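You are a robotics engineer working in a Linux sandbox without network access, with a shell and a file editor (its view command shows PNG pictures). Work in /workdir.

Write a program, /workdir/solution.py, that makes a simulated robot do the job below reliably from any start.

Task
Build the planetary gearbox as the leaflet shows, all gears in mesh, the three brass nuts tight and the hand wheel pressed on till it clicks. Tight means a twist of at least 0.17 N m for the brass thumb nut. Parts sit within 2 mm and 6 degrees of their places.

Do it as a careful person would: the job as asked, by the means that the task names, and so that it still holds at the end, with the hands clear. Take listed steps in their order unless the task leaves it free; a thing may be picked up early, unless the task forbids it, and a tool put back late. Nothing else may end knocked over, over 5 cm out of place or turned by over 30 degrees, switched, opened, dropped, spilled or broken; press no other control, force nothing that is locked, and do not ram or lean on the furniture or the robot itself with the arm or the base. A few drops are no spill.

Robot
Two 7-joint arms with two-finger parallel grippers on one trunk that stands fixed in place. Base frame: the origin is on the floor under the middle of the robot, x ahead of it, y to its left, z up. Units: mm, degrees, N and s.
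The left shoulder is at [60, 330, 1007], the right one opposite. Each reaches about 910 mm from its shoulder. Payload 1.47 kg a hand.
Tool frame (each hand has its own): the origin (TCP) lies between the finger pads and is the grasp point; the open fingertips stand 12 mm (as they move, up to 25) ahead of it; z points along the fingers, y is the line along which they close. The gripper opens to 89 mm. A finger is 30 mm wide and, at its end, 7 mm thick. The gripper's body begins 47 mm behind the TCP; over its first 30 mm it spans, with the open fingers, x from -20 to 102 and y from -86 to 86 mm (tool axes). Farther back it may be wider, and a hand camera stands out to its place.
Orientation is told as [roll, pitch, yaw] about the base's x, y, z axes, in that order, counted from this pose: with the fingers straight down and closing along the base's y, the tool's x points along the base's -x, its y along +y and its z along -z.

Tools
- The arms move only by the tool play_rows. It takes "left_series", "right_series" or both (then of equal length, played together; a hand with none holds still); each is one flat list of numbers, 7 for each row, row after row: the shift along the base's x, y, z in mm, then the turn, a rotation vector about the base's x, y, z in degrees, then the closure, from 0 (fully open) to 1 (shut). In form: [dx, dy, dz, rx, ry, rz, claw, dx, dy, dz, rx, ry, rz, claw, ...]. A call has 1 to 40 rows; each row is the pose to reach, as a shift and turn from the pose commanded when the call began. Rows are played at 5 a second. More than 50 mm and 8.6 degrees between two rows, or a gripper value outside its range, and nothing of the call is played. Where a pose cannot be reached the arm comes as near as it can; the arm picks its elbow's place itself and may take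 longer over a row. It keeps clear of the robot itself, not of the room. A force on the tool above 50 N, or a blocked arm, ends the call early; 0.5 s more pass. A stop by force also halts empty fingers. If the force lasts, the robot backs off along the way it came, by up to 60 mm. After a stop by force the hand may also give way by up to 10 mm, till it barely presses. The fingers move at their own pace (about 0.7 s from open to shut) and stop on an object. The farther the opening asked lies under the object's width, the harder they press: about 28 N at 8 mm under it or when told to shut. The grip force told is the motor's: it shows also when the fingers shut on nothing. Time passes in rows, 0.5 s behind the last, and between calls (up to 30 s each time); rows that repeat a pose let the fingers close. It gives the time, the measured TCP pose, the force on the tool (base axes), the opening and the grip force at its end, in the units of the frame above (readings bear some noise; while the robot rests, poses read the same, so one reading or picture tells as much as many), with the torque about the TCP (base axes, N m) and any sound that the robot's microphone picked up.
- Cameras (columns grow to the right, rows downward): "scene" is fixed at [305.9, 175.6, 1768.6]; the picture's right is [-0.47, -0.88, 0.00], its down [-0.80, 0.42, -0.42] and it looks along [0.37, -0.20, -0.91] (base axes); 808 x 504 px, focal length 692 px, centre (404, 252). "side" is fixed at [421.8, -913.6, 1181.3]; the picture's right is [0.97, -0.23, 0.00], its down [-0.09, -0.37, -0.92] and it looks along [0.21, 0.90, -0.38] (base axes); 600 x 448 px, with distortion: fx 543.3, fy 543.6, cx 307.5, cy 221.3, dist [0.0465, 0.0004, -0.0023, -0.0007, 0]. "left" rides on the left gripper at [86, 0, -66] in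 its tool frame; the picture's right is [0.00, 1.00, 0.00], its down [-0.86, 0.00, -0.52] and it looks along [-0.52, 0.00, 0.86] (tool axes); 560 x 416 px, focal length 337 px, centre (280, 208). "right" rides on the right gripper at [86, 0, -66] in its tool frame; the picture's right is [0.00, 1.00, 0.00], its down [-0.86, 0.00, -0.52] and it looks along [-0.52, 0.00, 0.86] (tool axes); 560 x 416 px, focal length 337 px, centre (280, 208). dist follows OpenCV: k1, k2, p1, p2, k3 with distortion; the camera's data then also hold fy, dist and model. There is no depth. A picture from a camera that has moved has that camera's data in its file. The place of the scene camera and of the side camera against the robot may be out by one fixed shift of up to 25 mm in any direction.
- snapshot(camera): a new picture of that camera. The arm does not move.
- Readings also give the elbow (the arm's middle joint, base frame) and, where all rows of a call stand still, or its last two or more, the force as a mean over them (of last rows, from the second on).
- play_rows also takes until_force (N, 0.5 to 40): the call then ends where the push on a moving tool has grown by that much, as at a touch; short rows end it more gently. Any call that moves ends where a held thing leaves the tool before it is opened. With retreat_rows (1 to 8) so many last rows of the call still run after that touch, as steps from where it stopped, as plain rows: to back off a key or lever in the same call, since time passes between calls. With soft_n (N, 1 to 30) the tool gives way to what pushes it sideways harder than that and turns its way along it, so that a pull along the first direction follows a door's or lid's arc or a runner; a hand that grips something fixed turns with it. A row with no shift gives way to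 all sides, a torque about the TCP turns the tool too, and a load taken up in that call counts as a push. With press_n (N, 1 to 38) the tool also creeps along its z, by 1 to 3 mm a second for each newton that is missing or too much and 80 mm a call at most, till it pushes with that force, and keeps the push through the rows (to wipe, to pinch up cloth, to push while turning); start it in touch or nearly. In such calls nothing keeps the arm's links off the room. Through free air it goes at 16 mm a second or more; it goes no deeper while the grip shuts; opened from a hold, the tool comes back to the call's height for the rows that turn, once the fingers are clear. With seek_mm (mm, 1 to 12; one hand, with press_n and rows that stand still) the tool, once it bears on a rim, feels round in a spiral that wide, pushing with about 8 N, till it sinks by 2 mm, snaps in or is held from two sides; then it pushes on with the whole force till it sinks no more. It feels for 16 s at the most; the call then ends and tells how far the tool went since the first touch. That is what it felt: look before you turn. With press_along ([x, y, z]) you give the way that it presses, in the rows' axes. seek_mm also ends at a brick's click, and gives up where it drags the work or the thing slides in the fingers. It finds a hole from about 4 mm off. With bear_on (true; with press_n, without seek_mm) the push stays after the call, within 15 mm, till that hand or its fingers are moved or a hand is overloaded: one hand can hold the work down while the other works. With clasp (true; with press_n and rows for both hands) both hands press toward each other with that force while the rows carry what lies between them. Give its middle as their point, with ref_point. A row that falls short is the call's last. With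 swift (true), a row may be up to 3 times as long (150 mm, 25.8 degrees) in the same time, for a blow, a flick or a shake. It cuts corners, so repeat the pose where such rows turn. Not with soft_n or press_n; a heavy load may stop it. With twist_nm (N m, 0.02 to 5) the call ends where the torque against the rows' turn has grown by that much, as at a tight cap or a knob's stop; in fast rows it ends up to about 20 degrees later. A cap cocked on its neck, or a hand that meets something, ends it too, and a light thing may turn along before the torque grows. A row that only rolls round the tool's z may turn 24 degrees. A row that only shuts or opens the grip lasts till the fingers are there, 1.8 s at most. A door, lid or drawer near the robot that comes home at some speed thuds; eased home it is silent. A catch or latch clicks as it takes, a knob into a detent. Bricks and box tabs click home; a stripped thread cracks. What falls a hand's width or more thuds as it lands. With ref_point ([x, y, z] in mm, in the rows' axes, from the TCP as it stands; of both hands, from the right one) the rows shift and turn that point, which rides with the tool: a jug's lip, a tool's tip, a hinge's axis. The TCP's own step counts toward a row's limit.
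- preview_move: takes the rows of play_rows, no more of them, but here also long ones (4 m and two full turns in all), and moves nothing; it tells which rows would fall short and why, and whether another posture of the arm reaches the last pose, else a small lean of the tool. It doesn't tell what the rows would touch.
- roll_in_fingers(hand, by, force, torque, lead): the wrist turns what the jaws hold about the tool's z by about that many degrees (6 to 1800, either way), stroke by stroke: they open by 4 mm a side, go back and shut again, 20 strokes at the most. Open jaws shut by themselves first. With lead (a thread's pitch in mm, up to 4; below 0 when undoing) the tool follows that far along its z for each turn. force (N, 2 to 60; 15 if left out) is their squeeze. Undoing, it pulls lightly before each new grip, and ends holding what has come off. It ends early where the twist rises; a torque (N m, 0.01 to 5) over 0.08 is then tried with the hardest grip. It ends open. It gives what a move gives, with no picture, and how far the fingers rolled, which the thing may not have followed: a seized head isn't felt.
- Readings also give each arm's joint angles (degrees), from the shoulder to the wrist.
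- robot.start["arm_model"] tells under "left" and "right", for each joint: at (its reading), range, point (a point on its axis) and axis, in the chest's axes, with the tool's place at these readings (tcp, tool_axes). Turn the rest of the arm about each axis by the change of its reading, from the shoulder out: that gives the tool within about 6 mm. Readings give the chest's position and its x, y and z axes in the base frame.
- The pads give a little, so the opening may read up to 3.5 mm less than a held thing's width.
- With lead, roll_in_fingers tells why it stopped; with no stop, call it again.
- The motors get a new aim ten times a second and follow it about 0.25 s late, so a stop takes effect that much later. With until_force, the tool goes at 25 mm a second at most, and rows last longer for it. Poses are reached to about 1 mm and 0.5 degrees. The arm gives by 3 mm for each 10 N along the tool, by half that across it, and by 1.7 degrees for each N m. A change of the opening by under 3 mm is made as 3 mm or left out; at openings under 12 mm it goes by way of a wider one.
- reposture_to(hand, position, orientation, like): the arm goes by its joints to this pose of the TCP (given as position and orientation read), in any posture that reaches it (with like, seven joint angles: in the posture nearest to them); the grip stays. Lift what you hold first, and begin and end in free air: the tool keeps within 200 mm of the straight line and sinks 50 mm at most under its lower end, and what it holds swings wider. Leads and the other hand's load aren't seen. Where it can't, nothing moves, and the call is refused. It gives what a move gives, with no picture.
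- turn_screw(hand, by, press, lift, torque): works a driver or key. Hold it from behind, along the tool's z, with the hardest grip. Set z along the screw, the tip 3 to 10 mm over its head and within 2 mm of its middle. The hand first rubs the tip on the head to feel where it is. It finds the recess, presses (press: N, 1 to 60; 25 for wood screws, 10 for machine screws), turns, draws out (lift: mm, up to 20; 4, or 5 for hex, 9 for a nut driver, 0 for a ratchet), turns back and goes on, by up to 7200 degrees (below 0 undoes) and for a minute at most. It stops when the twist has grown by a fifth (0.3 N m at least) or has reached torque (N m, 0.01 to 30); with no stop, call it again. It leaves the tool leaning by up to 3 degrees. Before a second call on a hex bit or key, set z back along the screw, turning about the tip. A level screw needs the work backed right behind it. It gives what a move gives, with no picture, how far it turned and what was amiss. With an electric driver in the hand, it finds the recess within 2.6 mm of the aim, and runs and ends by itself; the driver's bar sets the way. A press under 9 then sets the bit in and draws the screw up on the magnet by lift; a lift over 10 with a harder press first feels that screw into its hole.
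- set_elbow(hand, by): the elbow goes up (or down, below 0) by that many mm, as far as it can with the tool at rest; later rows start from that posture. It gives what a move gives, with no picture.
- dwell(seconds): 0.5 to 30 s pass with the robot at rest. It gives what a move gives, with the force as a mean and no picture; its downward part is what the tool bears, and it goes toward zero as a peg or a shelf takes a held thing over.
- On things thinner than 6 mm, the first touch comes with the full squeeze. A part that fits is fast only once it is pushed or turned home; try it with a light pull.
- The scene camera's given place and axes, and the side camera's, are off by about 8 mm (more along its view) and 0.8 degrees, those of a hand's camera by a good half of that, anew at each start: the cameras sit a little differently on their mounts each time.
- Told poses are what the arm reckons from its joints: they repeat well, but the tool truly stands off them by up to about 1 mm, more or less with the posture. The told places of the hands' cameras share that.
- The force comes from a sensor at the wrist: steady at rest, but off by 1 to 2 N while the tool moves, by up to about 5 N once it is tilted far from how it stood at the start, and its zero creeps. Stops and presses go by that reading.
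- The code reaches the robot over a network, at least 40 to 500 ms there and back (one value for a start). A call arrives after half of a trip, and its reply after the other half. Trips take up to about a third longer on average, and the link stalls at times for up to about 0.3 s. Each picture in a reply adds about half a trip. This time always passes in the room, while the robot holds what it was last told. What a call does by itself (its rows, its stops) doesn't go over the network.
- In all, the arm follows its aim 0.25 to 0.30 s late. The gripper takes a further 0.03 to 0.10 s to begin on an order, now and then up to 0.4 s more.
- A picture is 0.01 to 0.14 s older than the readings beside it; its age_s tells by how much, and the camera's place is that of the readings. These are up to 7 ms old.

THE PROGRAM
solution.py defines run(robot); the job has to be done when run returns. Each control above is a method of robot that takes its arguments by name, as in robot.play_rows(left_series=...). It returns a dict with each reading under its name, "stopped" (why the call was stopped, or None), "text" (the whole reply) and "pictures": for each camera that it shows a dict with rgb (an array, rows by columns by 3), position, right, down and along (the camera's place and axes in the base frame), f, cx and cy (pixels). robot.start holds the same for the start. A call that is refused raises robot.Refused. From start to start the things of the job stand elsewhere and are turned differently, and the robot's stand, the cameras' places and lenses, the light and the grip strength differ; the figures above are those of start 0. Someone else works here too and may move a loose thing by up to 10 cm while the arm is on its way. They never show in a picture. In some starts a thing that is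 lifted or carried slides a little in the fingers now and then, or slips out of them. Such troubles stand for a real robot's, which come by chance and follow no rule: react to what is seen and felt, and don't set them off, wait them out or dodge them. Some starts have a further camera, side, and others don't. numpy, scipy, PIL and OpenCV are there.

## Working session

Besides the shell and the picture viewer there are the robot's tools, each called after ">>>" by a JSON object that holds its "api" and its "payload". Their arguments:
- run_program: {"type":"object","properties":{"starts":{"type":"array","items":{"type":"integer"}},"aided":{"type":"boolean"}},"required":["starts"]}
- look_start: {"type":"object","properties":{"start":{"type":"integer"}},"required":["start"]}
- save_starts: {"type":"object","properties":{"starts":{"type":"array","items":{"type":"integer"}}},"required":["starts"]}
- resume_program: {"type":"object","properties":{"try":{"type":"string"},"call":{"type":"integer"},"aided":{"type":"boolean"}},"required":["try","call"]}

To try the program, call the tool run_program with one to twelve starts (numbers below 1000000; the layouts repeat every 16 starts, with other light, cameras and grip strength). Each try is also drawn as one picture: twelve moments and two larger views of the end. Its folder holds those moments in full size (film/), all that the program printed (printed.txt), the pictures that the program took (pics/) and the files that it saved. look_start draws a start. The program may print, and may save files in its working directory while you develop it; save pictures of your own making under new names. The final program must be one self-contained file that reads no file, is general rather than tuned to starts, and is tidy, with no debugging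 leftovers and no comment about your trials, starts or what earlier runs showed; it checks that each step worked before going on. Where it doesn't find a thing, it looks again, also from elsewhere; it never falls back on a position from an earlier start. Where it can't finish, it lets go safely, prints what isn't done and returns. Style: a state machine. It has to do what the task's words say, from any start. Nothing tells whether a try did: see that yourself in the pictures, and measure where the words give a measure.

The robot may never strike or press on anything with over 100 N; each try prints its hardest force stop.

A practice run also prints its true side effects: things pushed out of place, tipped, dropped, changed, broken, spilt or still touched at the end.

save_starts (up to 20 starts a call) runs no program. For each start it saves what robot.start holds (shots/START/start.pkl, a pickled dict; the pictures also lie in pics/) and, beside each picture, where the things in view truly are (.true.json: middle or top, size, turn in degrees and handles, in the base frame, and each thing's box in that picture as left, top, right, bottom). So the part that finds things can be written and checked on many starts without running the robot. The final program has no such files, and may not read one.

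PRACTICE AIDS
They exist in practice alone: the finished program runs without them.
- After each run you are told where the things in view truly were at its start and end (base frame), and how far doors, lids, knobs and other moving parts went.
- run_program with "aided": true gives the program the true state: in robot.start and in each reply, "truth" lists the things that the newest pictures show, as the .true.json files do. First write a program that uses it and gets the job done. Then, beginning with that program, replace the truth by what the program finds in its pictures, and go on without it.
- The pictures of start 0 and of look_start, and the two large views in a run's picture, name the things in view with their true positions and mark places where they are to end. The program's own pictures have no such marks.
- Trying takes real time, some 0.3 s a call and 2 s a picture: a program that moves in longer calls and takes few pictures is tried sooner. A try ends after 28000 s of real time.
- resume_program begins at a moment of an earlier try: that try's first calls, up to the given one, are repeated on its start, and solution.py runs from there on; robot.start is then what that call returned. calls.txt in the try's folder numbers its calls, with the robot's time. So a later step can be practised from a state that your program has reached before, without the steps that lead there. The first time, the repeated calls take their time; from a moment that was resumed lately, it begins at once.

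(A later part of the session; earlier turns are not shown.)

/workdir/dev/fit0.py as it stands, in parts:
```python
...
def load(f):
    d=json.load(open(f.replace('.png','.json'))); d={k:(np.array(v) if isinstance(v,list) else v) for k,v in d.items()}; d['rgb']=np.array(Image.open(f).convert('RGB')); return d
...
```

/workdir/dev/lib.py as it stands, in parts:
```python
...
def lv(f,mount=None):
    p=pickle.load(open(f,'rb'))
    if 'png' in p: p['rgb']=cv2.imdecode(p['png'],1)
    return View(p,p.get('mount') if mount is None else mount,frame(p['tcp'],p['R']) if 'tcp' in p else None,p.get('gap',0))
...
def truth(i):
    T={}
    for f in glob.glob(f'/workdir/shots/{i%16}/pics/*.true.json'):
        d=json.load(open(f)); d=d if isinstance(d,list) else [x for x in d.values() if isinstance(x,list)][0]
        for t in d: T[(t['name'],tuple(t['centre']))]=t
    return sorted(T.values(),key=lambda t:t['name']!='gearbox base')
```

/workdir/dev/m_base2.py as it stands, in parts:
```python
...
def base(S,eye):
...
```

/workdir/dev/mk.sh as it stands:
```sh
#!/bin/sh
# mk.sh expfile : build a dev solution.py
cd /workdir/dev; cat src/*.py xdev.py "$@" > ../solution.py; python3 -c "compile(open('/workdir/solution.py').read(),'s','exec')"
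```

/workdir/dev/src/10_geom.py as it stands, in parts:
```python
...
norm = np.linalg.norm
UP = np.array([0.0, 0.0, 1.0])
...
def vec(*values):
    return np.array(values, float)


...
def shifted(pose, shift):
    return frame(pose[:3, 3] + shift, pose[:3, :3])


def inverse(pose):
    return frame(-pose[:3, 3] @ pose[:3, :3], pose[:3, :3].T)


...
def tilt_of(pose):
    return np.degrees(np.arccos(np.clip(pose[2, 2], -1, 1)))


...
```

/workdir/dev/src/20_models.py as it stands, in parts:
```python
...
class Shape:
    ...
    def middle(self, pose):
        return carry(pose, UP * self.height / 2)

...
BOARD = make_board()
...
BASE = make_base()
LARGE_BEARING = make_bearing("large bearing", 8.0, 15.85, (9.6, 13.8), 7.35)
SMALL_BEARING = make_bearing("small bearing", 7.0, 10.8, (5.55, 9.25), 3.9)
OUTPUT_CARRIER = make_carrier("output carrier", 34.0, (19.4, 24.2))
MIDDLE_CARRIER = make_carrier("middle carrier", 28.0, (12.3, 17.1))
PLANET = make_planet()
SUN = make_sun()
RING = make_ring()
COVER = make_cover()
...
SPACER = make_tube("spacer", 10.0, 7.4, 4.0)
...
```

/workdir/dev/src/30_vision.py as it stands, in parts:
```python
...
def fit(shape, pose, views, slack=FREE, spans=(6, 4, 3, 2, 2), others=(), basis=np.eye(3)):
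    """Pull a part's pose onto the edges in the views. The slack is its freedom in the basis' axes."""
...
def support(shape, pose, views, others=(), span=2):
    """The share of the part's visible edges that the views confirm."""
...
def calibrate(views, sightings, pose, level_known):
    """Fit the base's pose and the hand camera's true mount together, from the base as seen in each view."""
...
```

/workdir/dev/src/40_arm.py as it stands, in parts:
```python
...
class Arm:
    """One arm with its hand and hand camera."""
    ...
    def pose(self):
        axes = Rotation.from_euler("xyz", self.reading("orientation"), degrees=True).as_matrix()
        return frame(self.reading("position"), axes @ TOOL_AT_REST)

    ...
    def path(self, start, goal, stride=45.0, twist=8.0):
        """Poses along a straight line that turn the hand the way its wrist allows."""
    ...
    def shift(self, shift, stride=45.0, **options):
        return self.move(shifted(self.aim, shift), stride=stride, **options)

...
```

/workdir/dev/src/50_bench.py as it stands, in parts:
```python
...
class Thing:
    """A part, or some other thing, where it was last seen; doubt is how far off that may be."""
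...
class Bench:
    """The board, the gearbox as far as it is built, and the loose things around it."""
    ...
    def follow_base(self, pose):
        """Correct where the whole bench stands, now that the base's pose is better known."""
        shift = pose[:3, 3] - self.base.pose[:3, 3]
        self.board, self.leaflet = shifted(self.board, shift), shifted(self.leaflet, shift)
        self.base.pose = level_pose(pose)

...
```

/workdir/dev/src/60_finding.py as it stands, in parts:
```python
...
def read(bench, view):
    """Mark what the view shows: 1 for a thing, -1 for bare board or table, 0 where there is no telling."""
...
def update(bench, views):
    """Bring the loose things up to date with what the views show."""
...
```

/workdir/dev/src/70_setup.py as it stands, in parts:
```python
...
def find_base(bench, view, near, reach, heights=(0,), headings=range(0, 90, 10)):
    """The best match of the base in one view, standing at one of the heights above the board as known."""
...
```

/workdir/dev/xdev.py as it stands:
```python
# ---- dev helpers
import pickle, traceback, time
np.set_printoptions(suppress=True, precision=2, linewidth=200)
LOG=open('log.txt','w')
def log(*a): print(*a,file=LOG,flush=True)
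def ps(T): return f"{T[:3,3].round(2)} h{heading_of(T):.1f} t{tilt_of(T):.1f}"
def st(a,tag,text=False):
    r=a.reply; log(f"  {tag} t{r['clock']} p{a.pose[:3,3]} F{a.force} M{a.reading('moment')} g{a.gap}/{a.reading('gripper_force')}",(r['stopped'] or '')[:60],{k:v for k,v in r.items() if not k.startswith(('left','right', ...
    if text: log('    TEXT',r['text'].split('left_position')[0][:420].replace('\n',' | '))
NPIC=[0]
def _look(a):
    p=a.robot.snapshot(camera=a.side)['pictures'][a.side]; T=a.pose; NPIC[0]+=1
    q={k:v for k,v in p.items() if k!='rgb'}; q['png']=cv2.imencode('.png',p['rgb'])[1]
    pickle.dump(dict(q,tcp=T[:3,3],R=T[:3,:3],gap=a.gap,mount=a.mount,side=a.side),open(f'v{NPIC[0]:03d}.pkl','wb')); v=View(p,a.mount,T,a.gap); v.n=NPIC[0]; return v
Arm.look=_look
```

>>> {"api": "run_program", "payload": {"starts": [8,9,10,11,12,13,14,15,1,2,5,6]}}

```text
start 8: the program ran to its end; ended at 121 s after 49 calls; force stops 0; side effects: none; picture: runs/014_start8/film.png
truly, at the start (base frame, mm): gearbox base middle [715.0, -70.0, 796.0], turned -90.0 degrees; large bearing middle [527.0, 157.0, 744.0], turned 13.0 degrees; output carrier middle [678.0, -198.0, 771.0], turned 93.0 degrees; middle carrier middle [752.0, -286.0, 768.0], turned -91.0 degrees; planet gear middle [819.0, -49.0, 759.0], turned -85.0 degrees; planet gear middle [764.0, 167.0, 759.0], turned -81.0 degrees; planet gear middle [616.0, -27.0, 759.0], turned -175.0 degrees; planet gear middle [574.0, 298.0, 745.0], turned 126.0 degrees; planet gear middle [541.0, 224.0, 752.0], turned -51.0 degrees; planet gear middle [604.0, 80.0, 759.0], turned -5.0 degrees; ring gear middle [750.0, 291.0, 757.0], turned -9.0 degrees; ring gear middle [783.0, 67.0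, 763.0], turned -90.0 degrees; input sun gear middle [619.0, -105.0, 778.0], turned -15.0 degrees; gearbox cover middle [760.0, -407.0, 758.0], turned -25.0 degrees; small bearing middle [541.0, -103.0, 750.0], turned 48.0 degrees; shaft spacer middle [588.0, 135.0, 759.0], turned 64.0 degrees
truly, at the end (base frame, mm): gearbox base middle [715.0, -70.0, 796.0], turned -90.0 degrees; large bearing middle [527.0, 157.0, 744.0], turned 13.0 degrees; output carrier middle [678.0, -198.0, 771.0], turned 93.0 degrees; middle carrier middle [752.0, -286.0, 768.0], turned -91.0 degrees; planet gear middle [819.0, -49.0, 759.0], turned -85.0 degrees; planet gear middle [764.0, 167.0, 759.0], turned -81.0 degrees; planet gear middle [616.0, -27.0, 759.0], turned -175.0 degrees; planet gear middle [574.0, 298.0, 745.0], turned 126.0 degrees; planet gear middle [541.0, 224.0, 752.0], turned -51.0 degrees; planet gear middle [604.0, 80.0, 759.0], turned -5.0 degrees; ring gear middle [750.0, 291.0, 757.0], turned -9.0 degrees; ring gear middle [783.0, 67.0, 763.0], turned -90.0 degrees; input sun gear middle [619.0, -105.0, 778.0], turned -15.0 degrees; gearbox cover middle [760.0, -407.0, 758.0], turned -25.0 degrees; small bearing middle [541.0, -102.0, 750.0], turned 48.0 degrees; shaft spacer middle [588.0, 135.0, 759.0], turned 64.0 degrees

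start 9: the program ran to its end; ended at 122 s after 49 calls; force stops 0; side effects: none; picture: runs/014_start9/film.png
truly, at the start (base frame, mm): gearbox base middle [698.0, 45.0, 796.0], turned -90.0 degrees; large bearing middle [569.0, 10.0, 758.0], turned -164.0 degrees; output carrier middle [772.0, -89.0, 773.0], turned -65.0 degrees; middle carrier middle [554.0, -260.0, 768.0], turned 177.0 degrees; planet gear middle [715.0, 328.0, 759.0], turned -80.0 degrees; planet gear middle [537.0, 189.0, 759.0], turned 57.0 degrees; planet gear middle [676.0, 218.0, 759.0], turned 131.0 degrees; planet gear middle [560.0, 322.0, 759.0], turned -114.0 degrees; planet gear middle [621.0, 293.0, 759.0], turned 73.0 degrees; planet gear middle [587.0, 195.0, 759.0], turned -5.0 degrees; ring gear middle [809.0, 378.0, 760.0], turned 144.0 degrees; ring gear middle [765.0, 183.0, 763.0], turned -90.0 degrees; input sun gear middle [717.0, -188.0, 778.0], turned -108.0 degrees; gearbox cover middle [766.0, -277.0, 761.0], turned -5.0 degrees; small bearing middle [530.0, -37.0, 751.0], turned 90.0 degrees; shaft spacer middle [802.0, 41.0, 759.0], turned -56.0 degrees
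truly, at the end (base frame, mm): gearbox base middle [698.0, 45.0, 796.0], turned -90.0 degrees; large bearing middle [569.0, 10.0, 758.0], turned -164.0 degrees; output carrier middle [772.0, -89.0, 773.0], turned -65.0 degrees; middle carrier middle [554.0, -260.0, 768.0], turned 177.0 degrees; planet gear middle [715.0, 328.0, 759.0], turned -80.0 degrees; planet gear middle [537.0, 189.0, 759.0], turned 57.0 degrees; planet gear middle [676.0, 218.0, 759.0], turned 131.0 degrees; planet gear middle [560.0, 322.0, 759.0], turned -114.0 degrees; planet gear middle [621.0, 293.0, 759.0], turned 73.0 degrees; planet gear middle [587.0, 195.0, 759.0], turned -5.0 degrees; ring gear middle [809.0, 378.0, 760.0], turned 144.0 degrees; ring gear middle [765.0, 183.0, 763.0], turned -90.0 degrees; input sun gear middle [717.0, -188.0, 778.0], turned -108.0 degrees; gearbox cover middle [766.0, -277.0, 761.0], turned -5.0 degrees; small bearing middle [530.0, -37.0, 751.0], turned 90.0 degrees; shaft spacer middle [802.0, 41.0, 759.0], turned -56.0 degrees

start 10: the program ran to its end; ended at 119 s after 49 calls; force stops 0; side effects: none; picture: runs/014_start10/film.png
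truly, at the start (base frame, mm): gearbox base middle [715.0, 30.0, 796.0], turned -90.0 degrees; large bearing middle [529.0, 120.0, 744.0], turned -115.0 degrees; output carrier middle [812.0, -80.0, 771.0], turned -93.0 degrees; middle carrier middle [718.0, -121.0, 768.0], turned 73.0 degrees; planet gear middle [551.0, 229.0, 759.0], turned -150.0 degrees; planet gear middle [668.0, 248.0, 759.0], turned -73.0 degrees; planet gear middle [668.0, 186.0, 759.0], turned -56.0 degrees; planet gear middle [593.0, 383.0, 745.0], turned 166.0 degrees; planet gear middle [619.0, 329.0, 759.0], turned -58.0 degrees; planet gear middle [604.0, 180.0, 759.0], turned -5.0 degrees; ring gear middle [749.0, 345.0, 763.0], turned -38.0 degrees; ring gear middle [783.0, 167.0, 763.0], turned -90.0 degrees; input sun gear middle [625.0, 91.0, 778.0], turned -128.0 degrees; gearbox cover middle [771.0, -229.0, 761.0], turned -99.0 degrees; small bearing middle [539.0, -21.0, 743.0], turned 96.0 degrees; shaft spacer middle [646.0, -242.0, 759.0], turned -93.0 degrees
truly, at the end (base frame, mm): gearbox base middle [715.0, 30.0, 796.0], turned -90.0 degrees; large bearing middle [529.0, 120.0, 744.0], turned -115.0 degrees; output carrier middle [812.0, -80.0, 771.0], turned -93.0 degrees; middle carrier middle [718.0, -121.0, 768.0], turned 73.0 degrees; planet gear middle [551.0, 229.0, 759.0], turned -150.0 degrees; planet gear middle [668.0, 248.0, 759.0], turned -73.0 degrees; planet gear middle [668.0, 186.0, 759.0], turned -56.0 degrees; planet gear middle [593.0, 383.0, 745.0], turned 166.0 degrees; planet gear middle [619.0, 329.0, 759.0], turned -58.0 degrees; planet gear middle [604.0, 180.0, 759.0], turned -5.0 degrees; ring gear middle [749.0, 345.0, 763.0], turned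 -38.0 degrees; ring gear middle [783.0, 167.0, 763.0], turned -90.0 degrees; input sun gear middle [625.0, 91.0, 778.0], turned -128.0 degrees; gearbox cover middle [771.0, -229.0, 761.0], turned -99.0 degrees; small bearing middle [539.0, -21.0, 743.0], turned 96.0 degrees; shaft spacer middle [646.0, -242.0, 759.0], turned -93.0 degrees

start 11: the program ran to its end; ended at 118 s after 49 calls; force stops 0; side effects: none; picture: runs/014_start11/film.png
truly, at the start (base frame, mm): gearbox base middle [715.0, -70.0, 796.0], turned -90.0 degrees; large bearing middle [552.0, 109.0, 758.0], turned 40.0 degrees; output carrier middle [683.0, -274.0, 771.0], turned -69.0 degrees; middle carrier middle [592.0, -16.0, 768.0], turned -44.0 degrees; planet gear middle [706.0, 163.0, 759.0], turned 11.0 degrees; planet gear middle [823.0, -19.0, 759.0], turned -112.0 degrees; planet gear middle [631.0, -204.0, 759.0], turned -97.0 degrees; planet gear middle [554.0, 287.0, 745.0], turned -136.0 degrees; planet gear middle [624.0, 290.0, 745.0], turned 92.0 degrees; planet gear middle [604.0, 80.0, 759.0], turned -5.0 degrees; ring gear middle [795.0, 268.0, 760.0], turned -153.0 degrees; ring gear middle [783.0, 67.0, 763.0], turned -90.0 degrees; input sun gear middle [614.0, -412.0, 764.0], turned 2.0 degrees; gearbox cover middle [800.0, -378.0, 761.0], turned -85.0 degrees; small bearing middle [541.0, -147.0, 750.0], turned 55.0 degrees; shaft spacer middle [522.0, 169.0, 745.0], turned 58.0 degrees
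truly, at the end (base frame, mm): gearbox base middle [715.0, -70.0, 796.0], turned -90.0 degrees; large bearing middle [552.0, 109.0, 758.0], turned 40.0 degrees; output carrier middle [683.0, -274.0, 771.0], turned -69.0 degrees; middle carrier middle [592.0, -16.0, 768.0], turned -44.0 degrees; planet gear middle [706.0, 163.0, 759.0], turned 11.0 degrees; planet gear middle [823.0, -19.0, 759.0], turned -112.0 degrees; planet gear middle [631.0, -204.0, 759.0], turned -97.0 degrees; planet gear middle [554.0, 287.0, 745.0], turned -136.0 degrees; planet gear middle [624.0, 290.0, 745.0], turned 92.0 degrees; planet gear middle [604.0, 80.0, 759.0], turned -5.0 degrees; ring gear middle [795.0, 268.0, 760.0], turned -153.0 degrees; ring gear middle [783.0, 67.0, 763.0], turned -90.0 degrees; input sun gear middle [614.0, -412.0, 764.0], turned 2.0 degrees; gearbox cover middle [800.0, -378.0, 761.0], turned -85.0 degrees; small bearing middle [541.0, -147.0, 750.0], turned 55.0 degrees; shaft spacer middle [522.0, 169.0, 745.0], turned 58.0 degrees

start 12: the program ran to its end; ended at 118 s after 49 calls; force stops 0; side effects: none; picture: runs/014_start12/film.png
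truly, at the start (base frame, mm): gearbox base middle [715.0, -70.0, 796.0], turned -90.0 degrees; large bearing middle [669.0, 123.0, 758.0], turned 180.0 degrees; output carrier middle [788.0, -205.0, 773.0], turned -65.0 degrees; middle carrier middle [695.0, -205.0, 768.0], turned -100.0 degrees; planet gear middle [668.0, 210.0, 759.0], turned -90.0 degrees; planet gear middle [595.0, -91.0, 759.0], turned -139.0 degrees; planet gear middle [543.0, 58.0, 753.0], turned 105.0 degrees; planet gear middle [559.0, 233.0, 759.0], turned 118.0 degrees; planet gear middle [579.0, 298.0, 745.0], turned -162.0 degrees; planet gear middle [604.0, 80.0, 759.0], turned -5.0 degrees; ring gear middle [829.0, 254.0, 759.0], turned -52.0 degrees; ring gear middle [783.0, 67.0, 763.0], turned -90.0 degrees; input sun gear middle [562.0, -287.0, 778.0], turned -148.0 degrees; gearbox cover middle [791.0, -425.0, 755.0], turned -154.0 degrees; small bearing middle [619.0, -135.0, 757.0], turned 73.0 degrees; shaft spacer middle [531.0, 144.0, 745.0], turned -16.0 degrees
truly, at the end (base frame, mm): gearbox base middle [715.0, -70.0, 796.0], turned -90.0 degrees; large bearing middle [669.0, 123.0, 758.0], turned 180.0 degrees; output carrier middle [788.0, -205.0, 773.0], turned -65.0 degrees; middle carrier middle [695.0, -205.0, 768.0], turned -100.0 degrees; planet gear middle [668.0, 210.0, 759.0], turned -90.0 degrees; planet gear middle [595.0, -91.0, 759.0], turned -139.0 degrees; planet gear middle [543.0, 58.0, 753.0], turned 105.0 degrees; planet gear middle [559.0, 233.0, 759.0], turned 118.0 degrees; planet gear middle [579.0, 298.0, 745.0], turned -162.0 degrees; planet gear middle [604.0, 80.0, 759.0], turned -5.0 degrees; ring gear middle [829.0, 254.0, 759.0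], turned -52.0 degrees; ring gear middle [783.0, 67.0, 763.0], turned -90.0 degrees; input sun gear middle [562.0, -287.0, 778.0], turned -148.0 degrees; gearbox cover middle [791.0, -425.0, 755.0], turned -154.0 degrees; small bearing middle [619.0, -135.0, 757.0], turned 73.0 degrees; shaft spacer middle [531.0, 144.0, 745.0], turned -16.0 degrees

start 13: the program ran to its end; ended at 116 s after 49 calls; force stops 0; side effects: none; picture: runs/014_start13/film.png
truly, at the start (base frame, mm): gearbox base middle [715.0, 30.0, 796.0], turned -90.0 degrees; large bearing middle [600.0, 115.0, 758.0], turned -90.0 degrees; output carrier middle [788.0, -105.0, 773.0], turned -65.0 degrees; middle carrier middle [695.0, -105.0, 768.0], turned -100.0 degrees; planet gear middle [543.0, 169.0, 753.0], turned 64.0 degrees; planet gear middle [538.0, 117.0, 752.0], turned -88.0 degrees; planet gear middle [668.0, 186.0, 759.0], turned -56.0 degrees; planet gear middle [658.0, 243.0, 759.0], turned -154.0 degrees; planet gear middle [638.0, 357.0, 753.0], turned 26.0 degrees; planet gear middle [604.0, 180.0, 759.0], turned -5.0 degrees; ring gear middle [819.0, 370.0, 760.0], turned -122.0 degrees; ring gear middle [789.0, 205.0, 763.0], turned -111.0 degrees; input sun gear middle [578.0, -283.0, 778.0], turned 103.0 degrees; gearbox cover middle [752.0, -268.0, 761.0], turned 90.0 degrees; small bearing middle [536.0, 11.0, 743.0], turned -115.0 degrees; shaft spacer middle [618.0, -9.0, 759.0], turned 176.0 degrees
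truly, at the end (base frame, mm): gearbox base middle [715.0, 30.0, 796.0], turned -90.0 degrees; large bearing middle [600.0, 115.0, 758.0], turned -90.0 degrees; output carrier middle [788.0, -105.0, 773.0], turned -65.0 degrees; middle carrier middle [695.0, -105.0, 768.0], turned -100.0 degrees; planet gear middle [543.0, 169.0, 753.0], turned 64.0 degrees; planet gear middle [538.0, 117.0, 752.0], turned -88.0 degrees; planet gear middle [668.0, 186.0, 759.0], turned -56.0 degrees; planet gear middle [658.0, 243.0, 759.0], turned -154.0 degrees; planet gear middle [638.0, 357.0, 753.0], turned 26.0 degrees; planet gear middle [604.0, 180.0, 759.0], turned -5.0 degrees; ring gear middle [819.0, 370.0, 760.0], turned -122.0 degrees; ring gear middle [789.0, 205.0, 763.0], turned -111.0 degrees; input sun gear middle [578.0, -283.0, 778.0], turned 103.0 degrees; gearbox cover middle [752.0, -268.0, 761.0], turned 90.0 degrees; small bearing middle [536.0, 11.0, 743.0], turned -115.0 degrees; shaft spacer middle [618.0, -9.0, 759.0], turned 176.0 degrees

start 14: the program ran to its end; ended at 129 s after 49 calls; force stops 0; side effects: none; picture: runs/014_start14/film.png
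truly, at the start (base frame, mm): gearbox base middle [702.0, -67.0, 796.0], turned -89.0 degrees; large bearing middle [637.0, 135.0, 758.0], turned 101.0 degrees; output carrier middle [778.0, -200.0, 773.0], turned -64.0 degrees; middle carrier middle [653.0, -193.0, 768.0], turned 75.0 degrees; planet gear middle [683.0, 204.0, 759.0], turned 103.0 degrees; planet gear middle [518.0, -98.0, 745.0], turned 104.0 degrees; planet gear middle [526.0, 25.0, 752.0], turned -54.0 degrees; planet gear middle [554.0, 230.0, 759.0], turned 161.0 degrees; planet gear middle [583.0, 296.0, 745.0], turned -162.0 degrees; planet gear middle [588.0, 81.0, 759.0], turned -4.0 degrees; ring gear middle [843.0, 237.0, 760.0], turned 57.0 degrees; ring gear middle [767.0, 71.0, 763.0], turned -89.0 degrees; input sun gear middle [860.0, -319.0, 764.0], turned 122.0 degrees; gearbox cover middle [762.0, -387.0, 761.0], turned -67.0 degrees; small bearing middle [522.0, 98.0, 743.0], turned -13.0 degrees; shaft spacer middle [660.0, 82.0, 759.0], turned -73.0 degrees
truly, at the end (base frame, mm): gearbox base middle [702.0, -67.0, 796.0], turned -89.0 degrees; large bearing middle [637.0, 135.0, 758.0], turned 101.0 degrees; output carrier middle [778.0, -200.0, 773.0], turned -64.0 degrees; middle carrier middle [653.0, -193.0, 768.0], turned 75.0 degrees; planet gear middle [683.0, 204.0, 759.0], turned 103.0 degrees; planet gear middle [518.0, -98.0, 745.0], turned 104.0 degrees; planet gear middle [526.0, 25.0, 752.0], turned -54.0 degrees; planet gear middle [554.0, 230.0, 759.0], turned 161.0 degrees; planet gear middle [583.0, 296.0, 745.0], turned -162.0 degrees; planet gear middle [588.0, 81.0, 759.0], turned -4.0 degrees; ring gear middle [843.0, 237.0, 760.0], turned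 57.0 degrees; ring gear middle [767.0, 71.0, 763.0], turned -89.0 degrees; input sun gear middle [860.0, -319.0, 764.0], turned 122.0 degrees; gearbox cover middle [762.0, -387.0, 761.0], turned -67.0 degrees; small bearing middle [522.0, 98.0, 743.0], turned -13.0 degrees; shaft spacer middle [660.0, 82.0, 759.0], turned -73.0 degrees

start 15: the program ran to its end; ended at 138 s after 49 calls; force stops 0; side effects: none; picture: runs/014_start15/film.png
truly, at the start (base frame, mm): gearbox base middle [715.0, -170.0, 796.0], turned -90.0 degrees; large bearing middle [539.0, -161.0, 752.0], turned 103.0 degrees; output carrier middle [726.0, -276.0, 771.0], turned -4.0 degrees; middle carrier middle [564.0, -271.0, 768.0], turned 100.0 degrees; planet gear middle [687.0, 81.0, 759.0], turned 128.0 degrees; planet gear middle [776.0, 190.0, 745.0], turned 3.0 degrees; planet gear middle [702.0, 18.0, 759.0], turned 43.0 degrees; planet gear middle [594.0, 134.0, 759.0], turned -154.0 degrees; planet gear middle [637.0, 173.0, 745.0], turned 4.0 degrees; planet gear middle [604.0, -20.0, 759.0], turned -5.0 degrees; ring gear middle [783.0, 92.0, 763.0], turned -90.0 degrees; ring gear middle [783.0, -33.0, 763.0], turned -90.0 degrees; input sun gear middle [666.0, -447.0, 778.0], turned -42.0 degrees; gearbox cover middle [795.0, -486.0, 761.0], turned -148.0 degrees; small bearing middle [538.0, -97.0, 743.0], turned -6.0 degrees; shaft spacer middle [799.0, -129.0, 759.0], turned 157.0 degrees
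truly, at the end (base frame, mm): gearbox base middle [715.0, -170.0, 796.0], turned -90.0 degrees; large bearing middle [539.0, -161.0, 752.0], turned 103.0 degrees; output carrier middle [726.0, -276.0, 771.0], turned -4.0 degrees; middle carrier middle [564.0, -271.0, 768.0], turned 100.0 degrees; planet gear middle [687.0, 81.0, 759.0], turned 128.0 degrees; planet gear middle [776.0, 190.0, 745.0], turned 3.0 degrees; planet gear middle [702.0, 18.0, 759.0], turned 43.0 degrees; planet gear middle [594.0, 134.0, 759.0], turned -154.0 degrees; planet gear middle [637.0, 173.0, 745.0], turned 4.0 degrees; planet gear middle [604.0, -20.0, 759.0], turned -5.0 degrees; ring gear middle [783.0, 92.0, 763.0], turned -90.0 degrees; ring gear middle [783.0, -33.0, 763.0], turned -90.0 degrees; input sun gear middle [666.0, -447.0, 778.0], turned -42.0 degrees; gearbox cover middle [795.0, -486.0, 761.0], turned -148.0 degrees; small bearing middle [538.0, -97.0, 743.0], turned -6.0 degrees; shaft spacer middle [799.0, -129.0, 759.0], turned 157.0 degrees

start 1: the program ran to its end; ended at 120 s after 49 calls; force stops 0; side effects: none; picture: runs/014_start1/film.png
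truly, at the start (base frame, mm): gearbox base middle [715.0, -120.0, 796.0], turned -90.0 degrees; large bearing middle [816.0, -182.0, 758.0], turned 16.0 degrees; output carrier middle [788.0, -255.0, 773.0], turned -65.0 degrees; middle carrier middle [660.0, -301.0, 768.0], turned 139.0 degrees; planet gear middle [527.0, 116.0, 745.0], turned 17.0 degrees; planet gear middle [769.0, 230.0, 745.0], turned -59.0 degrees; planet gear middle [701.0, 163.0, 759.0], turned -61.0 degrees; planet gear middle [617.0, 229.0, 745.0], turned -75.0 degrees; planet gear middle [626.0, 167.0, 759.0], turned -30.0 degrees; planet gear middle [604.0, 30.0, 759.0], turned -5.0 degrees; ring gear middle [783.0, 142.0, 763.0], turned -90.0 degrees; ring gear middle [796.0, 31.0, 763.0], turned 87.0 degrees; input sun gear middle [529.0, -252.0, 764.0], turned 67.0 degrees; gearbox cover middle [801.0, -468.0, 757.0], turned 30.0 degrees; small bearing middle [560.0, -76.0, 757.0], turned 135.0 degrees; shaft spacer middle [527.0, 39.0, 745.0], turned 153.0 degrees
truly, at the end (base frame, mm): gearbox base middle [715.0, -120.0, 796.0], turned -90.0 degrees; large bearing middle [816.0, -182.0, 758.0], turned 16.0 degrees; output carrier middle [788.0, -255.0, 773.0], turned -65.0 degrees; middle carrier middle [660.0, -301.0, 768.0], turned 139.0 degrees; planet gear middle [527.0, 116.0, 745.0], turned 17.0 degrees; planet gear middle [769.0, 230.0, 745.0], turned -59.0 degrees; planet gear middle [701.0, 163.0, 759.0], turned -61.0 degrees; planet gear middle [617.0, 229.0, 745.0], turned -75.0 degrees; planet gear middle [626.0, 167.0, 759.0], turned -30.0 degrees; planet gear middle [604.0, 30.0, 759.0], turned -5.0 degrees; ring gear middle [783.0, 142.0, 763.0], turned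 -90.0 degrees; ring gear middle [796.0, 31.0, 763.0], turned 87.0 degrees; input sun gear middle [529.0, -252.0, 764.0], turned 67.0 degrees; gearbox cover middle [801.0, -468.0, 757.0], turned 30.0 degrees; small bearing middle [560.0, -76.0, 757.0], turned 135.0 degrees; shaft spacer middle [527.0, 39.0, 745.0], turned 153.0 degrees

start 2: the program ran to its end; ended at 123 s after 53 calls; force stops 0; side effects: none; picture: runs/014_start2/film.png
truly, at the start (base frame, mm): gearbox base middle [715.0, 30.0, 796.0], turned -90.0 degrees; large bearing middle [542.0, 176.0, 753.0], turned -52.0 degrees; output carrier middle [811.0, -193.0, 771.0], turned 100.0 degrees; middle carrier middle [625.0, -209.0, 768.0], turned -10.0 degrees; planet gear middle [610.0, 46.0, 759.0], turned 48.0 degrees; planet gear middle [785.0, 377.0, 745.0], turned 174.0 degrees; planet gear middle [655.0, 214.0, 759.0], turned -116.0 degrees; planet gear middle [583.0, 397.0, 745.0], turned -142.0 degrees; planet gear middle [528.0, 242.0, 745.0], turned 172.0 degrees; planet gear middle [604.0, 180.0, 759.0], turned -5.0 degrees; ring gear middle [783.0, 292.0, 763.0], turned -90.0 degrees; ring gear middle [783.0, 167.0, 763.0], turned -90.0 degrees; input sun gear middle [747.0, -172.0, 778.0], turned 95.0 degrees; gearbox cover middle [756.0, -313.0, 757.0], turned -177.0 degrees; small bearing middle [524.0, -78.0, 743.0], turned 177.0 degrees; shaft spacer middle [680.0, -93.0, 759.0], turned 109.0 degrees
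truly, at the end (base frame, mm): gearbox base middle [715.0, 30.0, 796.0], turned -90.0 degrees; large bearing middle [542.0, 176.0, 753.0], turned -52.0 degrees; output carrier middle [811.0, -193.0, 771.0], turned 100.0 degrees; middle carrier middle [625.0, -209.0, 768.0], turned -10.0 degrees; planet gear middle [610.0, 46.0, 759.0], turned 48.0 degrees; planet gear middle [785.0, 377.0, 745.0], turned 174.0 degrees; planet gear middle [655.0, 214.0, 759.0], turned -116.0 degrees; planet gear middle [583.0, 397.0, 745.0], turned -142.0 degrees; planet gear middle [528.0, 242.0, 745.0], turned 172.0 degrees; planet gear middle [604.0, 180.0, 759.0], turned -5.0 degrees; ring gear middle [783.0, 292.0, 763.0], turned -90.0 degrees; ring gear middle [730.0, 164.0, 763.0], turned -90.0 degrees; input sun gear middle [747.0, -172.0, 778.0], turned 95.0 degrees; gearbox cover middle [756.0, -313.0, 757.0], turned -177.0 degrees; small bearing middle [524.0, -78.0, 743.0], turned 177.0 degrees; shaft spacer middle [680.0, -93.0, 759.0], turned 109.0 degrees

start 5: the program ran to its end; ended at 127 s after 49 calls; force stops 0; side effects: none; picture: runs/014_start5/film.png
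truly, at the start (base frame, mm): gearbox base middle [715.0, -20.0, 796.0], turned -90.0 degrees; large bearing middle [545.0, 138.0, 754.0], turned -144.0 degrees; output carrier middle [804.0, -182.0, 771.0], turned 121.0 degrees; middle carrier middle [695.0, -155.0, 768.0], turned -100.0 degrees; planet gear middle [776.0, 342.0, 745.0], turned -130.0 degrees; planet gear middle [700.0, 150.0, 759.0], turned -81.0 degrees; planet gear middle [599.0, -109.0, 759.0], turned -144.0 degrees; planet gear middle [553.0, 328.0, 745.0], turned -159.0 degrees; planet gear middle [633.0, 220.0, 759.0], turned 168.0 degrees; planet gear middle [604.0, 130.0, 759.0], turned -5.0 degrees; ring gear middle [783.0, 242.0, 763.0], turned -90.0 degrees; ring gear middle [783.0, 117.0, 763.0], turned -90.0 degrees; input sun gear middle [648.0, -394.0, 764.0], turned 106.0 degrees; gearbox cover middle [766.0, -341.0, 762.0], turned 67.0 degrees; small bearing middle [581.0, -294.0, 757.0], turned 123.0 degrees; shaft spacer middle [644.0, 170.0, 759.0], turned -62.0 degrees
truly, at the end (base frame, mm): gearbox base middle [715.0, -20.0, 796.0], turned -90.0 degrees; large bearing middle [545.0, 138.0, 754.0], turned -144.0 degrees; output carrier middle [804.0, -182.0, 771.0], turned 121.0 degrees; middle carrier middle [695.0, -155.0, 768.0], turned -100.0 degrees; planet gear middle [776.0, 342.0, 745.0], turned -130.0 degrees; planet gear middle [700.0, 150.0, 759.0], turned -81.0 degrees; planet gear middle [599.0, -109.0, 759.0], turned -144.0 degrees; planet gear middle [553.0, 328.0, 745.0], turned -159.0 degrees; planet gear middle [633.0, 220.0, 759.0], turned 168.0 degrees; planet gear middle [604.0, 130.0, 759.0], turned -5.0 degrees; ring gear middle [783.0, 242.0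, 763.0], turned -90.0 degrees; ring gear middle [783.0, 117.0, 763.0], turned -90.0 degrees; input sun gear middle [648.0, -394.0, 764.0], turned 106.0 degrees; gearbox cover middle [766.0, -341.0, 762.0], turned 67.0 degrees; small bearing middle [581.0, -294.0, 757.0], turned 123.0 degrees; shaft spacer middle [644.0, 170.0, 759.0], turned -62.0 degrees

start 6: the program ran to its end; ended at 121 s after 49 calls; force stops 0; side effects: none; picture: runs/014_start6/film.png
truly, at the start (base frame, mm): gearbox base middle [715.0, -170.0, 796.0], turned -90.0 degrees; large bearing middle [574.0, -328.0, 758.0], turned 147.0 degrees; output carrier middle [818.0, -287.0, 771.0], turned -16.0 degrees; middle carrier middle [664.0, -308.0, 768.0], turned 85.0 degrees; planet gear middle [615.0, -111.0, 759.0], turned -34.0 degrees; planet gear middle [669.0, -13.0, 759.0], turned 158.0 degrees; planet gear middle [804.0, 176.0, 745.0], turned -110.0 degrees; planet gear middle [615.0, 196.0, 745.0], turned 29.0 degrees; planet gear middle [617.0, 161.0, 752.0], turned 173.0 degrees; planet gear middle [604.0, -20.0, 759.0], turned -5.0 degrees; ring gear middle [783.0, 92.0, 763.0], turned -90.0 degrees; ring gear middle [783.0, -33.0, 763.0], turned -90.0 degrees; input sun gear middle [528.0, -243.0, 764.0], turned 94.0 degrees; gearbox cover middle [785.0, -428.0, 761.0], turned -90.0 degrees; small bearing middle [542.0, -410.0, 751.0], turned 85.0 degrees; shaft spacer middle [629.0, -370.0, 759.0], turned -68.0 degrees
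truly, at the end (base frame, mm): gearbox base middle [715.0, -170.0, 796.0], turned -90.0 degrees; large bearing middle [574.0, -328.0, 758.0], turned 147.0 degrees; output carrier middle [818.0, -287.0, 771.0], turned -16.0 degrees; middle carrier middle [664.0, -308.0, 768.0], turned 85.0 degrees; planet gear middle [615.0, -111.0, 759.0], turned -34.0 degrees; planet gear middle [669.0, -13.0, 759.0], turned 158.0 degrees; planet gear middle [804.0, 176.0, 745.0], turned -110.0 degrees; planet gear middle [615.0, 196.0, 745.0], turned 29.0 degrees; planet gear middle [617.0, 161.0, 752.0], turned 173.0 degrees; planet gear middle [604.0, -20.0, 759.0], turned -5.0 degrees; ring gear middle [783.0, 92.0, 763.0], turned -90.0 degrees; ring gear middle [783.0, -33.0, 763.0], turned -90.0 degrees; input sun gear middle [528.0, -243.0, 764.0], turned 94.0 degrees; gearbox cover middle [785.0, -428.0, 761.0], turned -90.0 degrees; small bearing middle [542.0, -410.0, 751.0], turned 85.0 degrees; shaft spacer middle [629.0, -370.0, 759.0], turned -68.0 degrees
```

```bash
cd /workdir/dev; for s in 8 9 10 11 12 13 14 15 1 2 5 6; do grep '^left\|^right' ../runs/014_start$s/log.txt | cut -d']' -f1,4 | tr '\n' ' ' | cut -c1-170; echo; done
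cat >> lib.py <<'E'
NAMES={'gearbox base':BASE,'large bearing':LARGE_BEARING,'output carrier':OUTPUT_CARRIER,'middle carrier':MIDDLE_CARRIER,'planet gear':PLANET,'ring gear':RING,'input sun gear':SUN,'gearbox cover':COVER,'small bearing':SMALL_BEARING,'shaft spacer':SPACER}
def survey(s):
    """bench and views of a saved survey"""
    d=f'/workdir/runs/014_start{s}'
    if not os.path.exists(d): d=f'/workdir/runs/013_start{s}'
    S=pickle.load(open(d+'/S.pkl','rb')); b=Bench(S['board']); b.leaflet=S['leaflet']; b.base=Thing(BASE,S['right']['base']); V=[]
    for side in ('left','right'):
        m=S[side]['mount']
        if '013' in d:
            C=[lv(f'{d}/v{n:03d}.pkl',np.eye(4)) for n in S[side]['cal']]
            for v in C: read(b,v)
            M=[find_base(b,v,b.base.pose[:3,3],45,(-12,0,12),[0]).pose for v in C]; P=b.base.pose
            P,m=calibrate(C,M,shifted(P,UP*(754-P[2,3])),True); b.follow_base(P)
        V+=[lv(f'{d}/v{n:03d}.pkl',m) for n in S[side]['cal']+S[side]['sur']]
    return b,V
E
cat > t_find.py <<'E'
from lib import *
for s in map(int,sys.argv[1:]):
    b,V=survey(s); t0=time.time()
    B=fit(BOARD,b.board,V,vec(10,10,.01,.01,.01,2),(10,7,5,3,2)); b.leaflet=B@inverse(b.board)@b.leaflet; d=B[:2,3]-b.board[:2,3]; b.board=B
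    for v in V: read(b,v)
    t1=time.time(); update(b,V); t2=time.time()
    left=list(b.things); bad=[]
    for t in truth(s)[1:]:
        sh=NAMES[t['name']]; c=min([x for x in left if x.shape is sh],key=lambda x:norm(x.middle-t['centre']),default=None)
        if c is None or norm(c.middle-t['centre'])>(9 if sh.radius>45 else 4): bad.append(f"MISS {sh.name} {t['centre']} {None if c is None else c.middle.round()}")
        else: left.remove(c)
    print(s,'board',d.round(1),round(support(BOARD,B,V),2),f'read {t1-t0:.0f}s upd {t2-t1:.0f}s',bad,'|',[f"{x.shape.name[:6]}{x.middle.round().astype(int)}t{tilt_of(x.pose):.0f}{'?' if x.doubt else ''}" for x in left],flush=True)
    pickle.dump((b.board,b.leaflet,b.base.pose,[(x.shape.name,x.pose,x.doubt) for x in b.things]),open(f'/workdir/dev/found{s}.pkl','wb'))
E
export OMP_NUM_THREADS=1 OPENBLAS_NUM_THREADS=1; (python3 t_find.py 8 9 > /tmp/f1.txt 2>&1 & python3 t_find.py 10 11 > /tmp/f2.txt 2>&1; wait); cat /tmp/f1.txt /tmp/f2.txt
```

```text
left 5 [715.09 -70.5  750.99] [0.77 0.8  0.69 0.73 0.75 right 5 [715.19 -70.62 751.59] [0.79 0.71 0.81 0.79 0.75 

left 5 [697.47  44.95 751.  ] [0.77 0.68 0.75 0.73 0.77 right 5 [699.31  45.1  752.7 ] [0.8  0.74 0.81 0.78 0.65 

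left 5 [715.22  28.66 751.5 ] [0.76 0.67 0.73 0.74 0.77 right 5 [715.89  29.16 751.6 ] [0.82 0.74 0.72 0.78 0.78 

left 5 [716.24 -70.43 751.89] [0.79 0.78 0.72 0.67 0.72 right 5 [714.02 -69.95 750.59] [0.81 0.82 0.74 0.75 0.8  

left 5 [715.03 -70.74 751.09] [0.61 0.63 0.57 0.55 0.61 right 5 [715.61 -70.62 751.79] [0.74 0.7  0.68 0.68 0.7  

left 5 [714.99  30.36 751.3 ] [0.76 0.81 0.74 0.74 0.8  right 5 [715.89  30.4  751.9 ] [0.8  0.76 0.78 0.8  0.76 

left 5 [702.45 -66.79 751.49] [0.77 0.77 0.73 0.71 0.72 right 5 [702.35 -66.69 751.69] [0.72 0.68 0.7  0.68 0.69 

left 5 [ 715.77 -170.25  751.9 ] [0.78 0.76 0.73 0.73 0.72 right 5 [ 715.47 -169.14  751.1 ] [0.72 0.78 0.82 0.8  0.82 

left 5 [ 715.26 -120.97  751.09] [0.77 0.83 0.7  0.74 0.77 right 5 [ 714.4  -120.42  751.49] [0.76 0.77 0.76 0.74 0.66 

left 5 [714.45  30.35 750.69] [0.79 0.75 0.72 0.75 0.81 right 5 [715.17  30.27 751.89] [0.8  0.79 0.76 0.78 0.79 

left 5 [715.05 -20.48 751.79] [0.59 0.68 0.58 0.65 0.69 right 5 [715.11 -20.32 751.59] [0.81 0.81 0.78 0.79 0.8  

left 5 [ 715.6  -171.03  751.2 ] [0.67 0.61 0.61 0.59 0.58 right 5 [ 715.39 -171.24  751.7 ] [0.74 0.81 0.81 0.77 0.83 

8 board [0.6 0. ] 0.52 read 2s upd 58s ['MISS input sun [619.0, -105.0, 778.0] None', 'MISS spacer [588.0, 135.0, 759.0] None'] | ['hand w[ 642 -403  751]t9', 'nut[ 561 -246  759]t1', 'nut[ 593 -329  760]t4', 'nut[ 831 -271  759]t0', 'large [728 -67 756]t10?', 'large [715 -70 783]t38', 'clutte[ 788 -210  765]t0?', 'clutte[ 791 -208  765]t0?', 'clutte[ 619 -100  763]t0?', 'clutte[ 619 -103  763]t0?']
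9 board [0.4 1.1] 0.4 read 2s upd 120s ['MISS large bearing [569.0, 10.0, 758.0] None', 'MISS planet [537.0, 189.0, 759.0] [540. 188. 762.]', 'MISS input sun [717.0, -188.0, 778.0] None', 'MISS small bearing [530.0, -37.0, 751.0] None', 'MISS spacer [802.0, 41.0, 759.0] [576.  14. 759.]'] | ['hand w[672 -69 762]t1', 'nut[ 536 -138  761]t20', 'nut[618 -54 760]t1', 'nut[ 648 -331  746]t6', 'planet[540 188 762]t1', 'spacer[576  14 759]t60?', 'spacer[ 715 -186  761]t11', 'clutte[ 676 -134  775]t0?', 'clutte[ 675 -127  775]t0?', 'clutte[699  45 768]t0?', 'clutte[699  45 768]t0?', 'clutte[513  80 752]t0?', 'clutte[ 680 -145  769]t0?', 'clutte[509  19 763]t0?', 'clutte[ 504 -164  763]t0?', 'clutte[504  36 763]t0?', 'clutte[ 503 -378  763]t0?', 'clutte[508  38 763]t0?', 'clutte[503 193 763]t0?', 'clutte[503 227 763]t0?', 'clutte[503   7 763]t0?', 'clutte[ 503 -196  763]t0?', 'clutte[513  68 762]t0?', 'clutte[925 246 753]t0?', 'clutte[517 -18 759]t0?', 'clutte[510  50 759]t0?', 'clutte[503 441 757]t0?', 'clutte[ 502 -360  762]t0?', 'clutte[502 -88 756]t0?', 'clutte[ 503 -141  754]t0?', 'clutte[508  90 752]t0?', 'clutte[ 502 -293  753]t0?']
10 board [ 0.4 -0.9] 0.54 read 2s upd 53s ['MISS input sun [625.0, 91.0, 778.0] None', 'MISS spacer [646.0, -242.0, 759.0] [ 790. -113.  766.]'] | ['hand w[ 595 -107  763]t1', 'nut[ 769 -318  748]t6?', 'nut[ 577 -262  760]t2', 'nut[ 633 -324  747]t4', 'nut[717  33 786]t16', 'spacer[ 790 -113  766]t62', 'clutte[627  93 764]t0?', 'clutte[629  87 763]t0?']
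11 board [ 2.5 -1.5] 0.45 read 2s upd 71s ['MISS large bearing [552.0, 109.0, 758.0] [726. -49. 775.]', 'MISS ring [783.0, 67.0, 763.0] [774.  67. 760.]', 'MISS input sun [614.0, -412.0, 764.0] [726. -79. 765.]', 'MISS spacer [522.0, 169.0, 745.0] [ 613. -411.  749.]'] | ['ring[774  67 760]t1', 'hand w[ 537 -243  751]t21', 'nut[ 686 -158  760]t1?', 'nut[ 666 -403  746]t3', 'nut[ 581 -368  760]t3', 'input [726 -79 765]t94', 'small [720 -49 778]t3?', 'large [726 -49 775]t17', 'nut[551 109 758]t12', 'spacer[ 613 -411  749]t35', 'clutte[ 792 -206  764]t0?', 'clutte[ 787 -200  764]t0?', 'clutte[ 799 -213  764]t0?', 'clutte[ 929 -254  761]t0?']
```

```bash
cd /workdir/dev; grep -A0 'touch\|still\|more' ../runs/009_start0/log.txt | cut -c1-220; sed -n 14,30p ../runs/014_start8/calls.txt | cut -c1-200
```

```text
  touch t38.6 p[640.9 130.  778.9] F[0.2 0.  0.3] M[-0.02, -0.01, 0.0] g0.0/22.8 stopped in row 12 (left hand): the force on the tool changed 
--
  still t40.0 p[640.9 130.  778.9] F[-0.6  0.2  0.8] M[-0.01, -0.01, 0.0] g0.0/22.9  
  more t41.2 p[641.1 130.  778.9] F[-1.3  0.6  3.2] M[0.0, 0.06, 0.01] g0.0/22.9  
  more t42.5 p[641.  130.  778.9] F[-1.4  0.5  5.7] M[0.0, 0.1, 0.0] g0.0/22.8  
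--
  touch t75.3 p[ 590.1 -119.9  779.4] F[-0.7  0.   0.3] M[0.01, -0.11, 0.0] g0.0/22.6 stopped in row 11 (right hand): the force on the tool change 
--
  still t76.7 p[ 590.1 -119.9  779.4] F[-0.7  0.1  0.1] M[-0.01, -0.11, 0.0] g0.0/22.6  
  more t78.0 p[ 590.3 -119.8  779.4] F[-2.  -0.6  3.8] M[-0.03, 0.01, 0.0] g0.0/22.2  
  more t79.2 p[ 590.3 -119.8  779.4] F[-4.3 -1.8  7.8] M[-0.05, 0.11, 0.01] g0.0/22.7  
14 38.2 s play_rows
15 42.7 s play_rows
16 43.5 s play_rows
17 45.1 s play_rows
18 49.5 s play_rows
19 49.6 s snapshot
20 52.8 s play_rows
21 52.9 s snapshot
22 56.2 s play_rows
23 56.5 s snapshot
24 59.8 s play_rows
25 59.9 s snapshot
26 65.8 s play_rows
27 71.0 s play_rows
28 71.1 s snapshot
29 77.0 s play_rows
30 77.1 s snapshot
```

```bash
cd /workdir/dev; cat > exp5.py <<'E'
def run(robot):
    robot.start['pictures']={c:robot.snapshot(camera=c)['pictures'][c] for c in ('left','right')}
    a=Arm(robot,'left'); st(a,'start'); a.opening=0
    a.shift(-UP * 30, stride=1.2, until_force=4); st(a,'touch',True)
    a.shift(-UP * 1.5); st(a,'more'); a.shift(-UP * 1.5); st(a,'more'); a.shift(UP*8); st(a,'up')
    a.shift(-UP * 14, stride=1, until_force=2.5); st(a,'touch'); a.shift(-UP * 2); st(a,'more')
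    LOG.flush(); print(open('log.txt').read())
E
./mk.sh exp5.py
```

```text
(no output)
```

>>> {"api": "resume_program", "payload": {"try": "014_start8", "call": 14}}

```text
start 8: the program ran to its end; ended at 48 s after 8 calls; force stops 0; side effects: gb board is still touched; picture: runs/015_start8/film.png
truly, at the start (base frame, mm): gearbox base middle [715.0, -70.0, 796.0], turned -90.0 degrees; large bearing middle [527.0, 157.0, 744.0], turned 13.0 degrees; output carrier middle [678.0, -198.0, 771.0], turned 93.0 degrees; middle carrier middle [752.0, -286.0, 768.0], turned -91.0 degrees; planet gear middle [819.0, -49.0, 759.0], turned -85.0 degrees; planet gear middle [764.0, 167.0, 759.0], turned -81.0 degrees; planet gear middle [616.0, -27.0, 759.0], turned -175.0 degrees; planet gear middle [574.0, 298.0, 745.0], turned 126.0 degrees; planet gear middle [541.0, 224.0, 752.0], turned -51.0 degrees; planet gear middle [604.0, 80.0, 759.0], turned -5.0 degrees; ring gear middle [750.0, 291.0, 757.0], turned -9.0 degrees; ring gear middle [783.0, 67.0, 763.0], turned -90.0 degrees; input sun gear middle [619.0, -105.0, 778.0], turned -15.0 degrees; gearbox cover middle [760.0, -407.0, 758.0], turned -25.0 degrees; small bearing middle [541.0, -103.0, 750.0], turned 48.0 degrees; shaft spacer middle [588.0, 135.0, 759.0], turned 64.0 degrees
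truly, at the end (base frame, mm): gearbox base middle [715.0, -70.0, 796.0], turned -90.0 degrees; large bearing middle [527.0, 157.0, 744.0], turned 13.0 degrees; output carrier middle [678.0, -198.0, 771.0], turned 93.0 degrees; middle carrier middle [752.0, -286.0, 768.0], turned -91.0 degrees; planet gear middle [819.0, -49.0, 759.0], turned -85.0 degrees; planet gear middle [764.0, 167.0, 759.0], turned -81.0 degrees; planet gear middle [616.0, -27.0, 759.0], turned -175.0 degrees; planet gear middle [574.0, 298.0, 745.0], turned 126.0 degrees; planet gear middle [541.0, 224.0, 752.0], turned -51.0 degrees; planet gear middle [604.0, 80.0, 759.0], turned -5.0 degrees; ring gear middle [750.0, 291.0, 757.0], turned -9.0 degrees; ring gear middle [783.0, 67.0, 763.0], turned -90.0 degrees; input sun gear middle [619.0, -105.0, 778.0], turned -15.0 degrees; gearbox cover middle [760.0, -407.0, 758.0], turned -25.0 degrees; small bearing middle [541.0, -102.0, 750.0], turned 48.0 degrees; shaft spacer middle [588.0, 135.0, 759.0], turned 64.0 degrees
  start t38.2 p[694.  50. 796.] F[ 0.3 -0.4 -0.2] M[0.05, 0.04, 0.0] g0.0/22.9  
  touch t42.7 p[693.8  50.2 777.7] F[ 0.6 -0.4  0.2] M[0.07, 0.06, -0.01] g0.0/23.0 stopped in row 18 (left hand): the force on the tool changed 
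    TEXT clock: 42.7 | 
  more t43.6 p[693.9  50.1 777.7] F[ 0.1 -0.2  2. ] M[0.06, 0.02, 0.0] g0.0/22.4  
  more t44.4 p[693.9  50.1 777.7] F[-2.2  1.   5.2] M[0.07, 0.07, -0.01] g0.0/21.7  
  up t45.3 p[694.1  50.1 782.9] F[ 0.5 -0.1 -0.4] M[0.03, 0.08, -0.01] g0.0/23.2  
  touch t47.6 p[693.9  50.1 777.7] F[-0.2 -0.1  0.5] M[0.06, 0.04, 0.0] g0.0/22.8 stopped in row 8 (left hand): the force on the tool changed  
  more t48.4 p[694.2  49.9 777.7] F[-0.4 -1.1  2.9] M[0.08, 0.12, 0.01] g0.0/22.3
```

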